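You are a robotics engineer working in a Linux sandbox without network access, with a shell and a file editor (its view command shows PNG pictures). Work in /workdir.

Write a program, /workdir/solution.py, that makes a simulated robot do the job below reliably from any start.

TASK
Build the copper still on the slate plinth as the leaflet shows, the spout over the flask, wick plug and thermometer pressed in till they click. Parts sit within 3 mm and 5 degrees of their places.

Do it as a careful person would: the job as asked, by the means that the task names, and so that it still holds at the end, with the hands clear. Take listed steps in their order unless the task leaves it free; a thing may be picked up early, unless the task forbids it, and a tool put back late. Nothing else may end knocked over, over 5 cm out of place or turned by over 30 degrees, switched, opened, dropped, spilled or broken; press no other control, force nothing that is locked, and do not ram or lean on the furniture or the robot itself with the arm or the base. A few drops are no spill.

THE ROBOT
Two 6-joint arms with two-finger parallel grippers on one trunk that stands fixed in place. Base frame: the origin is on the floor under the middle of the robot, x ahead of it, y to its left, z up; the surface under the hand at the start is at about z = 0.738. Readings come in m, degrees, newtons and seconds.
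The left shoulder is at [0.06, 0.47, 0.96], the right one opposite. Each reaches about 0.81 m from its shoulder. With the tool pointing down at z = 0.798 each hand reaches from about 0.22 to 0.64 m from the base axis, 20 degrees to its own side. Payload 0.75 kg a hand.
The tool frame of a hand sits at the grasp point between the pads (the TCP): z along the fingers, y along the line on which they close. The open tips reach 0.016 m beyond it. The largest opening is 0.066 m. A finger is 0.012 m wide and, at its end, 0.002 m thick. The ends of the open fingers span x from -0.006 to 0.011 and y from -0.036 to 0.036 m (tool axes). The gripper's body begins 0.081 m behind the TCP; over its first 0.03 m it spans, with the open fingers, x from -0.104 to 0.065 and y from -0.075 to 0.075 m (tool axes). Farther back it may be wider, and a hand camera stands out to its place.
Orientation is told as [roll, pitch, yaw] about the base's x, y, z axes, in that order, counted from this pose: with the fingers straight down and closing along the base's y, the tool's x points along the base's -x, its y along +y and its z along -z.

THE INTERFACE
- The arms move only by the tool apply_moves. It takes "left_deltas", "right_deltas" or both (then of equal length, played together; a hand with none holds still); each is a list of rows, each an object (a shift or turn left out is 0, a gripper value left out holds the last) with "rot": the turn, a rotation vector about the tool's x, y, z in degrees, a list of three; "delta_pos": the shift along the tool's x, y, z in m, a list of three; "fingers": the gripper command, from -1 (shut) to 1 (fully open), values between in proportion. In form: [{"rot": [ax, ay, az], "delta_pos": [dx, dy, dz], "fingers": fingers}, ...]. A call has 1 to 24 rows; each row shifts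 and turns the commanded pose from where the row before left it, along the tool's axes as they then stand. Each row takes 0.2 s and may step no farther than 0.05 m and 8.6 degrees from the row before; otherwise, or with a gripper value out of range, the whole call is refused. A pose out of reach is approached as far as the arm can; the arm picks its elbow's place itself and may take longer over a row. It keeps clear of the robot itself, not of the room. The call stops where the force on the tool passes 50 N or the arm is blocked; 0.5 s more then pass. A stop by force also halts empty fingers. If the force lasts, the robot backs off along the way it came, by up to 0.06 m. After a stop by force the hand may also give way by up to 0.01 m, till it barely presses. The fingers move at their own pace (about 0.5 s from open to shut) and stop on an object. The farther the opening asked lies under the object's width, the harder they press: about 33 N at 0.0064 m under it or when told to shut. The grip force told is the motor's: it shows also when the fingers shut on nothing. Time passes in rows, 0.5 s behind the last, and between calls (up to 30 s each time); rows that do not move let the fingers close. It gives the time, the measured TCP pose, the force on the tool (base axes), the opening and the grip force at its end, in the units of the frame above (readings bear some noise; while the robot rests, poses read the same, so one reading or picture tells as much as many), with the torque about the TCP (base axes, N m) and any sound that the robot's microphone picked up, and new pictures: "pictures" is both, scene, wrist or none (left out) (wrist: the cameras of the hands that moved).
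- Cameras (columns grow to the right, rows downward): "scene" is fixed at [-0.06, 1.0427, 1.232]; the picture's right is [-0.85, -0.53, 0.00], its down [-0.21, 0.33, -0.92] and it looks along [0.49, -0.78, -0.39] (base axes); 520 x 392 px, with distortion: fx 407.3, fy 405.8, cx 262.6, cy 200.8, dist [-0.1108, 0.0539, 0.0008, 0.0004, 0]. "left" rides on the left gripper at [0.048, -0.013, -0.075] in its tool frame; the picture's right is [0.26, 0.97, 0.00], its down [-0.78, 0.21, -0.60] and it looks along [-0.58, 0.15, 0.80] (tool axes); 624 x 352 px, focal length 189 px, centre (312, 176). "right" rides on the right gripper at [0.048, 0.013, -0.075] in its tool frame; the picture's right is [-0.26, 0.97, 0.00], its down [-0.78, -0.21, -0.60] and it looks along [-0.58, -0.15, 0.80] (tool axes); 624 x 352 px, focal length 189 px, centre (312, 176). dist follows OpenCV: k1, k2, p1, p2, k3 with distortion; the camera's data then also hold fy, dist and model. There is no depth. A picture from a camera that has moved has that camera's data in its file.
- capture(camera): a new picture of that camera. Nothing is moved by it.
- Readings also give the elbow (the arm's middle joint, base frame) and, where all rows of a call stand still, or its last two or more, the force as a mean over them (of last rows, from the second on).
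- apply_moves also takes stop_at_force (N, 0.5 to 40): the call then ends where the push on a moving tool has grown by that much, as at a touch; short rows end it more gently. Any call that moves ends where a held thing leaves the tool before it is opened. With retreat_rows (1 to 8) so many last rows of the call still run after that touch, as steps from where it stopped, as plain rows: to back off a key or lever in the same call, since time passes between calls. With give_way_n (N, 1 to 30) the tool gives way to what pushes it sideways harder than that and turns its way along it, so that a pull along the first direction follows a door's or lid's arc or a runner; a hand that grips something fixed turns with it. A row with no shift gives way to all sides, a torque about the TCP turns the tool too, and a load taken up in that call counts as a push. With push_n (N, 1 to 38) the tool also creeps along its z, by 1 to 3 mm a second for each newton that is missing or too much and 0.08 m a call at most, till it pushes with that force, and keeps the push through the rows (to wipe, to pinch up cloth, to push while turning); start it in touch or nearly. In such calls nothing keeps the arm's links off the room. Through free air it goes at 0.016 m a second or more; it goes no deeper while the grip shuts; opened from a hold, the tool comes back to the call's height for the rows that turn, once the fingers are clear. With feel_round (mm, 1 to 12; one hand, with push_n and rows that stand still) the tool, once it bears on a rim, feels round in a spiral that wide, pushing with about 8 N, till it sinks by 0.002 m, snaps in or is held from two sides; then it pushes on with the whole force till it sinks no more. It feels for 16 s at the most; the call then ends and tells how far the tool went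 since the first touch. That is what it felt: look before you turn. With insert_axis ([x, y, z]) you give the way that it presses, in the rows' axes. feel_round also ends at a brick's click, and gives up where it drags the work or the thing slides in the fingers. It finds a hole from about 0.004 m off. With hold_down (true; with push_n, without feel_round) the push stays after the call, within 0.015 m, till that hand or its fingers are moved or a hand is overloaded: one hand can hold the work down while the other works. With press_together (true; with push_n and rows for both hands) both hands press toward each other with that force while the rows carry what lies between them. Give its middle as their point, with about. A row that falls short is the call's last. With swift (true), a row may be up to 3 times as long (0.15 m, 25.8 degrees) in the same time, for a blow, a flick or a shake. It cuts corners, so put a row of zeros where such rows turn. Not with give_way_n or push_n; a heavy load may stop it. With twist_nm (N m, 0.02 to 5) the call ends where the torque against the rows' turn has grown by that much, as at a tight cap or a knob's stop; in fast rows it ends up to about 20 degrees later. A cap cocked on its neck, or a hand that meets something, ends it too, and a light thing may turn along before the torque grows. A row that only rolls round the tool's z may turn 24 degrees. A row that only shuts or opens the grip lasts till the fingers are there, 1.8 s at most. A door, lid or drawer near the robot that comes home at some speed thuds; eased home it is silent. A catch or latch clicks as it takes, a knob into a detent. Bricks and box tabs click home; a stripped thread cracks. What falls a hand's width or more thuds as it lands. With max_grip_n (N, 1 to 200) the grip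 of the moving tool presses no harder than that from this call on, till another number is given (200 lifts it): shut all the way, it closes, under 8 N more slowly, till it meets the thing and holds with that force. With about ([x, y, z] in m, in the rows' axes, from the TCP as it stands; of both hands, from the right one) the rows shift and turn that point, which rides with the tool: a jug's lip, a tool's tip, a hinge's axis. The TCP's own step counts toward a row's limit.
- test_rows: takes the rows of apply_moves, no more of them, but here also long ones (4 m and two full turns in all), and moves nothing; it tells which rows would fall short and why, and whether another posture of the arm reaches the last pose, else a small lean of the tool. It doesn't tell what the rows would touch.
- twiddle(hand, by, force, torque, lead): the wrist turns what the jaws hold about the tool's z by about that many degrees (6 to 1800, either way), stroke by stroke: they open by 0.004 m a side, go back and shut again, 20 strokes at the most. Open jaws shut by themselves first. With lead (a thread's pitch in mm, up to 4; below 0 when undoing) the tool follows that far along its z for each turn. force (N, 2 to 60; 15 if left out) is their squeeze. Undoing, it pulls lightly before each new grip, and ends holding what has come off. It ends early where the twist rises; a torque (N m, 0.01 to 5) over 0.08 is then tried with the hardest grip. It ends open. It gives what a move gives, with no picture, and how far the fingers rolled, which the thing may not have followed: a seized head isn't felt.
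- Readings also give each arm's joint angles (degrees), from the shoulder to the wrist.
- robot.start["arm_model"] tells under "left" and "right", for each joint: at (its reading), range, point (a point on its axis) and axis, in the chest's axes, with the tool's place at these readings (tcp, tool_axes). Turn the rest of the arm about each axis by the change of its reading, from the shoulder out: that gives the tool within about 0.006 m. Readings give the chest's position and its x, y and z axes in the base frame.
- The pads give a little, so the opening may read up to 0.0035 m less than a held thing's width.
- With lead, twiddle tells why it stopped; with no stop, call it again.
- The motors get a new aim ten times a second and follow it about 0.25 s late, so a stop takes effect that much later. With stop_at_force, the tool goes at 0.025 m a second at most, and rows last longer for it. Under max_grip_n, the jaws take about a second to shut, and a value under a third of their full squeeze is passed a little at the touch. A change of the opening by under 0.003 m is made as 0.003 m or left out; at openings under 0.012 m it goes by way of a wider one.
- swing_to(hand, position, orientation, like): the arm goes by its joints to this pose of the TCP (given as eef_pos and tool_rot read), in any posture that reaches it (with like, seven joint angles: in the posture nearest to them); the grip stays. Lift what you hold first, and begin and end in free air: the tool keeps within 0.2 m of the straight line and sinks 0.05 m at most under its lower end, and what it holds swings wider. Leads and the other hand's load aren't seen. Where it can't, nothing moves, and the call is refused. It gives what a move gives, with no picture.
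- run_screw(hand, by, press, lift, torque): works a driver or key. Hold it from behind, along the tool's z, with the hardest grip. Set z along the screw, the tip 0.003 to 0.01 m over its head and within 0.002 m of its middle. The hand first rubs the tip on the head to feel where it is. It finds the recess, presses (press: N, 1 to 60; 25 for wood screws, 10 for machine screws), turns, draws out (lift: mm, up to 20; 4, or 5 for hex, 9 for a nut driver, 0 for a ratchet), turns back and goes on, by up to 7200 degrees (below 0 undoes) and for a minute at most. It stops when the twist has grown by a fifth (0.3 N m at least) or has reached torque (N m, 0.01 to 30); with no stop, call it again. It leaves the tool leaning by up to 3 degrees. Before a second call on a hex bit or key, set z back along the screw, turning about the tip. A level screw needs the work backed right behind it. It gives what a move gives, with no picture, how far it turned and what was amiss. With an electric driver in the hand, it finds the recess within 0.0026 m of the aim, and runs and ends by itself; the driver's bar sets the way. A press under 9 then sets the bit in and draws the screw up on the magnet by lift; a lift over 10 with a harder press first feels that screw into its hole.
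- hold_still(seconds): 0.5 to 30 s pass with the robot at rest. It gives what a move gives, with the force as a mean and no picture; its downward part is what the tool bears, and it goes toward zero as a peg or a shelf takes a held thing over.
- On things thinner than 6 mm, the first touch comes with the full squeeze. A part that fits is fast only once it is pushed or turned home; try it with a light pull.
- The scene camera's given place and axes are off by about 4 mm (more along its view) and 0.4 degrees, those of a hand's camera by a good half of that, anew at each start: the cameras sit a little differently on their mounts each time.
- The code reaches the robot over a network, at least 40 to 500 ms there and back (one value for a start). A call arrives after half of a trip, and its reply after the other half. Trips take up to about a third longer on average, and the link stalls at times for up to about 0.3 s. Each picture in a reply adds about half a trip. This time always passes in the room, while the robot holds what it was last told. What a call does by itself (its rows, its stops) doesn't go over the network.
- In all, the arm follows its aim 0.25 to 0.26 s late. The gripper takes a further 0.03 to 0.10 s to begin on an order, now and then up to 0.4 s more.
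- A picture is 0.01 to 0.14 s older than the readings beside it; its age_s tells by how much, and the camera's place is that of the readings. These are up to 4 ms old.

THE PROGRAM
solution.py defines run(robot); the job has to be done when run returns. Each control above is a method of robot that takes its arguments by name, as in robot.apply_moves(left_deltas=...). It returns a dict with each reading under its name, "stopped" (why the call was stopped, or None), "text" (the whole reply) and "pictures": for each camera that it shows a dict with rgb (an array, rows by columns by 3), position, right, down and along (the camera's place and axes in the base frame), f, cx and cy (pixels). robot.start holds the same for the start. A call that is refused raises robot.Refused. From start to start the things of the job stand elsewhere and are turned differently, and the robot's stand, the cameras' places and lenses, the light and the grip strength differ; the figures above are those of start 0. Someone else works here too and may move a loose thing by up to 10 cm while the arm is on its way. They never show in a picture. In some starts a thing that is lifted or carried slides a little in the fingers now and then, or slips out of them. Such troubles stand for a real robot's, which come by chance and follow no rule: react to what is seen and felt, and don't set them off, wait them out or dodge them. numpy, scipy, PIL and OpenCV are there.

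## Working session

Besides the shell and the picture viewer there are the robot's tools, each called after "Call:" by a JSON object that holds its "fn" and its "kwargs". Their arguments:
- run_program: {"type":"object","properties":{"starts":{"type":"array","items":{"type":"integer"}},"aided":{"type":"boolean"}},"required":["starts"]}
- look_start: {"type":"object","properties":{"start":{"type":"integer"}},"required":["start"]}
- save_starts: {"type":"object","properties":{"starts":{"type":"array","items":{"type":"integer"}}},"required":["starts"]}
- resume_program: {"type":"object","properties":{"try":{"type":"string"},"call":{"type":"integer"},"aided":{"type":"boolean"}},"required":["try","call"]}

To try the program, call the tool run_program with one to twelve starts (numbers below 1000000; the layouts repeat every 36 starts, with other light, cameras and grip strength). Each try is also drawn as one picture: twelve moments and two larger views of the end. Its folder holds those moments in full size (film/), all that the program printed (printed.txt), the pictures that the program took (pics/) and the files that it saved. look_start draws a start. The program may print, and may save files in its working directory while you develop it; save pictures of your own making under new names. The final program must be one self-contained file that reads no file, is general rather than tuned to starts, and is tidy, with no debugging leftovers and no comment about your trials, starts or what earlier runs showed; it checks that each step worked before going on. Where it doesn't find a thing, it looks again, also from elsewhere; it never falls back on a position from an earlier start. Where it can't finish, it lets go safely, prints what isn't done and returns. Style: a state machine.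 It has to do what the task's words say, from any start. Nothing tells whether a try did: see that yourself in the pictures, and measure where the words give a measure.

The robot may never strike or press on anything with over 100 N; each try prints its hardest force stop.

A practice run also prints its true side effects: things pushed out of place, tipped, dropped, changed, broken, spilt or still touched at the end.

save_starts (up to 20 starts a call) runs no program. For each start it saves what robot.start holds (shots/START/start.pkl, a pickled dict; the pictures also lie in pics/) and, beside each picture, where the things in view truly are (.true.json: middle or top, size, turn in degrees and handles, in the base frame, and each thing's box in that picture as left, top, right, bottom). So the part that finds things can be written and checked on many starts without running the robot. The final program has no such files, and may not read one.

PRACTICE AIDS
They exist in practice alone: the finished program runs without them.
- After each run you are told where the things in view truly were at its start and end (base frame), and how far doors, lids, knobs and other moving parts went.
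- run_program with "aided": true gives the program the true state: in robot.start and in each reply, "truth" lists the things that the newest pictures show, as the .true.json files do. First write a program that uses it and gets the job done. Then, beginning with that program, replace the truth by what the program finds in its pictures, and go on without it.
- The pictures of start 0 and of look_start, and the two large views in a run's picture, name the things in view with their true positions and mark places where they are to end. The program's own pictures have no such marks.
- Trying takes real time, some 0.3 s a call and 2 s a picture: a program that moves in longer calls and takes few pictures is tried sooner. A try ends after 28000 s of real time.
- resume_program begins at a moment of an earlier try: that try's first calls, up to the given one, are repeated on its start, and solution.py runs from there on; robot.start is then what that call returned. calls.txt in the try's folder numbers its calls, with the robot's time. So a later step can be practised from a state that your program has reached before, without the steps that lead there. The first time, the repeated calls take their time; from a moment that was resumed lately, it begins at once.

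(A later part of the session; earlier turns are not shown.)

```bash
cd /workdir && ls && wc -l src/*.py
```

```text
ba.py
ba0.py
ba0_005_start4.pkl
ba0_007_start7.pkl
ba0_010_start30.pkl
ba1.py
ba1_cams.pkl
build.py
c1.py
col.pkl
d1.py
dev.py
ed.py
em.py
em2.py
exp
j2.py
j3.py
jl.py
lab.py
lay.py
low.py
lst.py
mont.py
o1.txt
o2.txt
old
ov.py
par.json
pics
plot_layouts.py
runs
s1.py
s2.py
s3.py
sf.py
shots
show.py
shp.py
solution.py
src
start0
t1.py
t10.py
t11.py
t12.py
t13.py
t14.py
t2.py
t3.py
t4.py
t5.py
t6.py
t7.py
t8.py
t9.py
v
   87 src/a_geom.py
  194 src/b_solids.py
   89 src/c_parts.py
  153 src/d_view.py
   83 src/e_fit.py
  296 src/f_arm.py
  222 src/g_world.py
  283 src/h_plan.py
  139 src/i_find.py
  282 src/j_job.py
 1828 total
```

```bash
cd /workdir && cat src/a_geom.py src/b_solids.py src/c_parts.py
```

```text
import math
from dataclasses import dataclass

import cv2
import numpy as np
from scipy.interpolate import CubicSpline
from scipy.sparse.csgraph import dijkstra
from scipy.spatial import cKDTree
from scipy.spatial.distance import cdist
from scipy.spatial.transform import Rotation

MM = 1e-3
UP = np.array([0.0, 0.0, 1.0])


# ---------------------------------------------------------------- poses (4 x 4 matrices)

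def unit(v):
    v = np.asarray(v, float)
    return v / np.maximum(np.linalg.norm(v, axis=-1, keepdims=True), 1e-12)


def wrap(degrees):
    return (degrees + 180.0) % 360.0 - 180.0


def pose(position=(0, 0, 0), rotation=None):
    T = np.eye(4)
    T[:3, 3] = position
    if rotation is not None:
        T[:3, :3] = rotation
    return T


def rot(axis, degrees):
    """Turn about the x, y or z axis (0, 1, 2); degrees may be an array."""
    a = np.radians(degrees)
    i, j = (axis + 1) % 3, (axis + 2) % 3
    R = np.zeros(np.shape(a) + (3, 3))
    R[..., axis, axis] = 1.0
    R[..., i, i] = R[..., j, j] = np.cos(a)
    R[..., j, i] = np.sin(a)
    R[..., i, j] = -np.sin(a)
    return R


def turn(rotvec):
    return cv2.Rodrigues(np.asarray(rotvec, float))[0]


def rotvec(R):
    return Rotation.from_matrix(R[:3, :3]).as_rotvec()


def turn_between(a, b):
    """The least turn that takes direction a to direction b."""
    axis = np.cross(a, b)
    angle = math.atan2(np.linalg.norm(axis), np.dot(a, b))
    if np.linalg.norm(axis) < 1e-9:
        axis = np.cross(a, [0.6, 0.8, 0.0])
    return turn(unit(axis) * angle)


def angle_between(a, b):
    return math.degrees(math.atan2(np.linalg.norm(np.cross(a, b)), np.dot(a, b)))


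def heading(v):
    return math.degrees(math.atan2(v[1], v[0]))


def inv(T):
    return pose(-T[:3, :3].T @ T[:3, 3], T[:3, :3].T)


def apply(T, points):
    return np.asarray(points) @ T[:3, :3].T + T[:3, 3]


def shifted(T, offset):
    return pose(T[:3, 3] + offset, T[:3, :3])


def nudged(T, step, pivot):
    """T shifted by step[:3] and turned by the rotation vector step[3:] about pivot."""
    R = turn(step[3:])
    return pose(pivot + step[:3] + R @ (T[:3, 3] - pivot), R @ T[:3, :3])


# ---------------------------------------------------------------- solids

def curve(*points, pieces=4):
    """A smooth run of profile points through the given ones."""
    points = np.array(points, float)
    s = np.r_[0, np.cumsum(np.linalg.norm(np.diff(points, axis=0), axis=1))]
    return CubicSpline(s, points)(np.linspace(0, s[-1], pieces * (len(points) - 1) + 1)).tolist()


def box_distance(points, low, high):
    out = np.maximum(low - points, points - high)
    return np.linalg.norm(np.maximum(out, 0), axis=-1) + np.minimum(out.max(-1), 0)


class Lathe:
    """A solid of revolution. The profile (radius, height in mm) runs up its outside."""

    def __init__(self, stuff, profile, frame=None, rims=True, limbs=True):
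        self.stuff, self.frame = stuff, np.eye(4) if frame is None else frame
        p = np.array(profile, float) * MM
        self.start, self.run = p[:-1], np.diff(p, axis=0)
        normal = unit(self.run[:, ::-1] * [1, -1])
        closed = np.allclose(p[0], p[-1])
        before = np.vstack([normal[-1 if closed else 0], normal])
        after = np.vstack([normal, normal[0 if closed else -1]])
        sharp = (before * after).sum(1) < math.cos(math.radians(28))
        mean = unit(before + after)
        points, normals = [], []
        for i, run in enumerate(self.run):
            count = max(1, int(np.linalg.norm(run) / (0.7 * MM)))
            s = (np.arange(count)[:, None] + 0.5) / count
            a, b = (normal[i] if sharp[k] else mean[k] for k in (i, i + 1))
            if np.linalg.norm(run) > 6 * MM:
                a = b = normal[i]
            points.append(p[i] + s * run)
            normals.append(unit(a + s * (b - a)))
        self.skin, self.skin_normal = np.vstack(points), np.vstack(normals)
        self.limbs = limbs
        creases = [np.zeros((0, 9))]
        for i in np.flatnonzero(sharp[:len(p) - closed]) if rims else ():
            a = np.linspace(0, 2 * np.pi, max(24, int(p[i, 0] * 4.5 / MM)), endpoint=False)
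            c, s, o = np.cos(a), np.sin(a), np.ones_like(a)
            creases.append(np.c_[p[i, 0] * c, p[i, 0] * s, p[i, 1] * o, -s, c, 0 * o,
                                 mean[i, 0] * c, mean[i, 0] * s, mean[i, 1] * o])
        self.creases = np.vstack(creases)

    def limb(self, eye):
        """Points where the smooth surface turns away from the eye, with their normals."""
        (r, z), (nr, nz) = self.skin.T, self.skin_normal.T
        with np.errstate(all="ignore"):
            c = (r - nz * (eye[2] - z) / nr) / math.hypot(eye[0], eye[1])
        k = np.flatnonzero((np.abs(c) < 1) & (nr > 0) & self.limbs)
        a = math.atan2(eye[1], eye[0]) + np.r_[np.arccos(c[k]), -np.arccos(c[k])]
        k = np.r_[k, k]
        return (np.c_[r[k] * np.cos(a), r[k] * np.sin(a), z[k]],
                np.c_[nr[k] * np.cos(a), nr[k] * np.sin(a), nz[k]])

    def hit(self, eye, rays):
        """How far along each ray the solid is met (inf where it is missed)."""
        dz = np.where(np.abs(rays[:, 2:]) < 1e-5, 1e-5, rays[:, 2:])
        t0, t1 = (self.start[:, 1] - eye[2]) / dz, self.run[:, 1] / dz
        dd, od = (rays[:, :2] ** 2).sum(1, keepdims=True), rays[:, :2] @ eye[:2, None]
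        r0, dr = self.start[:, 0], self.run[:, 0]
        a = dd * t1 * t1 - dr * dr
        b = t1 * (dd * t0 + od) - r0 * dr
        c = t0 * (dd * t0 + 2 * od) + eye[:2] @ eye[:2] - r0 * r0
        best = np.full(len(rays), np.inf)
        with np.errstate(all="ignore"):
            root = np.sqrt(b * b - a * c)
            for s in ((-b - root) / a, (-b + root) / a):
                t = t0 + s * t1
                best = np.minimum(best, np.where((s >= 0) & (s <= 1) & (t > 0), t, np.inf).min(1))
        return best

    def distance(self, points):
        """Distance from the surface, below zero inside."""
        r = np.hypot(points[:, :1], points[:, 1:2]) - self.start[:, 0]
        z = points[:, 2:] - self.start[:, 1]
        dr, dz = self.run.T
        s = np.clip((r * dr + z * dz) / (dr * dr + dz * dz), 0, 1)
        crossed = ((z > 0) != (z > dz)) & ((r * dz - z * dr) * dz < 0)
        return np.hypot(r - s * dr, z - s * dz).min(1) * np.where(crossed.sum(1) % 2, -1, 1)

    def cloud(self, spacing):
        """Points spread over the surface, with their normals."""
        out = []
        stride = max(1, int(spacing / (0.7 * MM)))
        for (r, z), (nr, nz) in zip(self.skin[::stride], self.skin_normal[::stride]):
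            a = np.linspace(0, 2 * np.pi, max(4, int(2 * np.pi * r / spacing)), endpoint=False) + z * 500
            out.append(np.c_[r * np.cos(a), r * np.sin(a), z + 0 * a, nr * np.cos(a), nr * np.sin(a), nz + 0 * a])
        return np.vstack(out)


class Block:
    """A box between two corners (mm)."""

    def __init__(self, stuff, low, high, frame=None, edges=(0, 1, 2)):
        self.stuff, self.frame = stuff, np.eye(4) if frame is None else frame
        self.low, self.high = np.array(low, float) * MM, np.array(high, float) * MM
        creases = [np.zeros((0, 9))]
        for k in edges:
            i, j = (k + 1) % 3, (k + 2) % 3
            count = max(2, int((self.high[k] - self.low[k]) / (1.5 * MM)))
            for si in (-1, 1):
                for sj in (-1, 1):
                    e = np.zeros((count, 9))
                    e[:, k] = np.linspace(self.low[k], self.high[k], count + 2)[1:-1]
                    e[:, i] = (self.high if si > 0 else self.low)[i]
                    e[:, j] = (self.high if sj > 0 else self.low)[j]
                    e[:, 3 + k], e[:, 6 + i], e[:, 6 + j] = 1, si * 0.707, sj * 0.707
                    creases.append(e)
        self.creases = np.vstack(creases)

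    def limb(self, eye):
        return np.zeros((0, 3)), np.zeros((0, 3))

    def hit(self, eye, rays):
        with np.errstate(all="ignore"):
            a, b = (self.low - eye) / rays, (self.high - eye) / rays
        near, far = np.minimum(a, b).max(1), np.maximum(a, b).min(1)
        return np.where((near <= far) & (near > 0), near, np.inf)

    def distance(self, points):
        return box_distance(points, self.low, self.high)

    def cloud(self, spacing):
        out = []
        for k in range(3):
            for side, sign in ((self.low, -1), (self.high, 1)):
                axes = [np.linspace(a, b, max(1, int((b - a) / spacing)) + 2)[1:-1]
                        for a, b in zip(self.low, self.high)]
                axes[k] = side[k:k + 1]
                p = np.stack(np.meshgrid(*axes), -1).reshape(-1, 3)
                out.append(np.c_[p, np.tile(sign * np.eye(3)[k], (len(p), 1))])
        return np.vstack(out)


def rod(stuff, radius, a, b, rims=False):
    """A cylinder between two points (mm)."""
    a, b = np.array(a, float), np.array(b, float)
    length = np.linalg.norm(b - a)
    return Lathe(stuff, [(0, 0), (radius, 0), (radius, length), (0, length)],
                 pose(a * MM, turn_between(UP, b - a)), rims)


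class Shape:
    """A rigid thing made of several solids, with its foot at z = 0."""

    def __init__(self, *solids, spacing=3):
        self.solids = solids
        clouds = [s.cloud(spacing * MM) for s in solids]
        self.points = np.vstack([apply(s.frame, c[:, :3]) for s, c in zip(solids, clouds)])
        self.normals = np.vstack([c[:, 3:] @ s.frame[:3, :3].T for s, c in zip(solids, clouds)])
        self.stuff = np.concatenate([np.full(len(c), s.stuff) for s, c in zip(solids, clouds)])
        self.low, self.high = self.points.min(0) - 0.5 * MM, self.points.max(0) + 0.5 * MM
        self.middle = (self.low + self.high) / 2
        self.radius = np.linalg.norm(self.points - self.middle, axis=1).max() + 3 * MM
        self.back = [inv(s.frame) for s in solids]
        self.creases = np.vstack([np.hstack([apply(s.frame, s.creases[:, :3]),
                                             s.creases[:, 3:6] @ s.frame[:3, :3].T,
                                             s.creases[:, 6:] @ s.frame[:3, :3].T]) for s in solids])

    def outline(self, eye):
        """Edge points, normals of the planes through eye and edge, and outward directions."""
        p, tangent, out = self.creases[:, :3], self.creases[:, 3:6], self.creases[:, 6:]
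        across = unit(np.cross(tangent, p - eye))
        across *= np.where((across * out).sum(1, keepdims=True) < 0, -1, 1)
        rows = [np.hstack([p, across, out])]
        for solid, back in zip(self.solids, self.back):
            p, n = solid.limb(apply(back, eye))
            n = n @ back[:3, :3]
            rows.append(np.hstack([apply(solid.frame, p), n, n]))
        rows = np.vstack(rows)
        return rows[:, :3], rows[:, 3:6], rows[:, 6:]

    def hit(self, eye, rays):
        """How far along each unit ray the thing is met (inf where it is missed)."""
        to = self.middle - eye
        near = np.flatnonzero(to @ to - (rays @ to) ** 2 < self.radius ** 2)
        depth = np.full(len(rays), np.inf)
        if len(near):
            depth[near] = np.min([s.hit(apply(back, eye), rays[near] @ back[:3, :3].T)
                                  for s, back in zip(self.solids, self.back)], axis=0)
        return depth

    def distance(self, points, beyond):
        """Distance from the surface; where it is beyond the given values, a lower bound."""
        d = box_distance(points, self.low, self.high)
        near = d < beyond
        if near.any():
            d[near] = np.min([s.distance(apply(back, points[near])) for s, back in zip(self.solids, self.back)], axis=0)
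        return d


# ---------------------------------------------------------------- the kit (sizes in mm)

COPPER, BRASS, IRON, WOOD, SLATE, GLASS, WHITE, STEEL, BOARD, TABLE = range(10)
SLAB, BURNER_RING, PILLAR_RING, FLASK_RING, PIPE_SPAN = 20.0, -85.0, 35.0, 107.8, 120.0


def at(x=0.0, y=0.0, z=0.0, rotation=None):
    return pose(np.array([x, y, z]) * MM, rotation)


def hoop(stuff, inner, outer, low, high, frame=None, **edges):
    return Lathe(stuff, [(inner, low), (outer, low), (outer, high), (inner, high), (inner, low)], frame, **edges)


SHAPES = {
    "plinth": Shape(Block(SLATE, (-150, -59.8, 0.5), (150, 59.8, SLAB)),
                    *[hoop(BRASS, r, r + 3, SLAB, 25.7, at(x))
                      for x, r in ((BURNER_RING, 22.5), (PILLAR_RING, 25.3), (FLASK_RING, 22.3))]),
    "holder": Shape(Block(BOARD, (-100, -50, 0), (100, 50, 6)),
                    *[hoop(BOARD, r - 5, r, 6, top, at(x, y))
                      for x, y, r, top in ((-60, 25, 10, 66), (60, 25, 10, 19.5), (-45, -28, 11, 17.3), (35, -28, 8.8, 21.7))]),
    "leaflet": Shape(Block(WHITE, (-210, 0, 0), (210, 0.4, 310), at(0, -96, 0, rot(0, -31))), spacing=12),
    "burner": Shape(Lathe(BRASS, [(0, 0), (20.2, 0), (21, 17.6), (18.3, 22.7), (9.5, 24.2), (9.5, 28), (7.2, 28),
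                                  (5.8, 26.8), (5.8, 16), (0, 16)])),
    "flask": Shape(Lathe(GLASS, [(0, 0), *curve((20.3, 0), (21.1, 7), (20.8, 15), (16.2, 29), (11.8, 43), (11.3, 52),
                                               (12.4, 62)), (0, 62)])),
    "pillar": Shape(Lathe(WOOD, [(0, 0), (24.1, 0), (24.1, 8.4), (13.6, 20), (13.6, 61.5), (26, 70.2), (26, 82),
                                 (21.2, 82), (21.2, 73.8), (0, 73.8)])),
    "wick": Shape(Lathe(BRASS, [(0, 0), (3.8, 0), (5.4, 1.2), (5.4, 8.3), (9.55, 8.3), (9.55, 17.4), (8, 18.6), (0, 18.6)]),
                  Lathe(WHITE, [(0, 18.6), (3.1, 18.6), (3.1, 26), (0, 26)]), spacing=1.5),
    "stove": Shape(hoop(IRON, 27.3, 30.1, 0, 10.6), hoop(IRON, 27, 30, 44.8, 58),
                   hoop(IRON, 27.7, 29.4, 10.6, 44.8, rims=False, limbs=False)),
    "boiler": Shape(Lathe(COPPER, [(0, 0), (25.4, 0), (25.4, 7.5),
                                   *curve((32.1, 7.5), (40.3, 19), (42, 32), (36.2, 50), (26.3, 60.3), pieces=3),
                                   (26.3, 80), (24.5, 80), (24.5, 59.7), (19.2, 59.7), (19.2, 10), (0, 10)])),
    "sieve": Shape(Lathe(BRASS, [(0, 0), (22.5, 0), (22.5, 2.2), (2.5, 2.2), (2.5, 23.3), (6, 23.3), (6, 35), (0, 35)]),
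                   spacing=2),
    "column": Shape(Lathe(COPPER, [(20.4, 0), (22.6, 0), (22.6, 9.8), (26, 9.8), (26, 50), (24, 50), (24, 11), (20.4, 11),
                                   (20.4, 0)])),
    "dome": Shape(Lathe(COPPER, [(0, 0), (22.8, 0), (22.8, 9.9),
                                 *curve((26.5, 9.9), (30, 23.5), (25.3, 36), (15.1, 45), (9, 50.1), pieces=3),
                                 (9, 64), (5.7, 64), (5.7, 50), (0, 50)])),
    "cooler": Shape(Lathe(COPPER, [(0, 0), (19.3, 0), (19.3, 8.2), (29.6, 8.2), (29.6, 79), (30.6, 81), (30.6, 83),
                                   (28.3, 83), (28.3, 10.5), (0, 10.5)]),
                    rod(BRASS, 2.2, (29.6, 0, 21), (71.7, 0, 18.2)), rod(BRASS, 2.2, (71.7, 0, 18.2), (73.4, 0, 6.5))),
    "coil": Shape(hoop(COPPER, 21.8, 26, 0, 57),
                  Lathe(BRASS, [(0, 74), (8.9, 74), (8.9, 94), (5.7, 94), (5.7, 80), (0, 80)])),
    "pipe": Shape(Lathe(BRASS, [(0, 42), (4, 42), (4, 54), (8.9, 54), (8.9, 82), (4.2, 82), (4.2, 68), (0, 68)]),
                  rod(BRASS, 6.4, (8, 0, 61.8), (16.4, 0, 61.8)), rod(COPPER, 5.8, (16.4, 0, 61.8), (49.3, 0, 66.1)),
                  rod(COPPER, 5.8, (49.3, 0, 66.1), (110.5, 0, 49.4)), rod(COPPER, 5.8, (110.5, 0, 49.4), (117.6, 0, 19)),
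                  Lathe(BRASS, [(0, 0), (4, 0), (4, 10.6), (7, 10.6), (7, 19), (0, 19)], at(PIPE_SPAN))),
    "thermometer": Shape(Lathe(STEEL, [(0, 0), (2.9, 0), (2.9, 15), (16, 15), (16, 25), (15.1, 26.7), (0, 26.7)]),
                         Lathe(WHITE, [(0, 26), (14, 26), (14, 26.7), (0, 26.7)], rims=False, limbs=False), spacing=2),
}
PIPE_IN_HOLDER = at(-60, 25, 12)


@dataclass
class Step:
    """One step of the leaflet: where a part goes and how it is held."""
    name: str
    base: str               # the part that it sits on
    seat: np.ndarray        # its pose on that part
    depth: float            # how far it goes down into its seat
    over: float             # how far it goes down past other parts before that
    width: float            # its width where it is gripped
    band: float             # the height at which it is gripped
    reach: float            # how far the finger tips go past that place
    keyed: bool = False     # its turn about the upright matters
    clicks: bool = False


STEPS = [
    Step("burner", "plinth", at(BURNER_RING, 0, SLAB), 7, 0, 42, 15, 4),
    Step("flask", "plinth", at(FLASK_RING, 0, SLAB), 7, 0, 23, 54, 9),
    Step("pillar", "plinth", at(PILLAR_RING, 0, SLAB), 7, 0, 52, 76, 12),
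    Step("wick", "burner", at(z=20), 8, 0, 19, 13.5, 4, clicks=True),
    Step("stove", "plinth", at(BURNER_RING, 0, SLAB), 7, 39, 60, 51, 12),
    Step("boiler", "stove", at(z=50), 8, 0, 52, 71, 8),
    Step("sieve", "boiler", at(z=60), 20, 0, 12, 29, 8),
    Step("column", "boiler", at(z=70), 10, 15, 52, 38, 14),
    Step("dome", "column", at(z=40), 10, 0, 18, 58, 6),
    Step("cooler", "pillar", at(z=74.2), 8, 0, 60, 66, 14, keyed=True),
    Step("coil", "cooler", at(z=10.5), 72.5, 0, 18, 86, 8),
    Step("pipe", "dome", at(z=10), 12, 0, 18, 76, 6, keyed=True),
    Step("thermometer", "pipe", at(z=69.5), 12.5, 0, 32, 20.5, 9, clicks=True),
]
```

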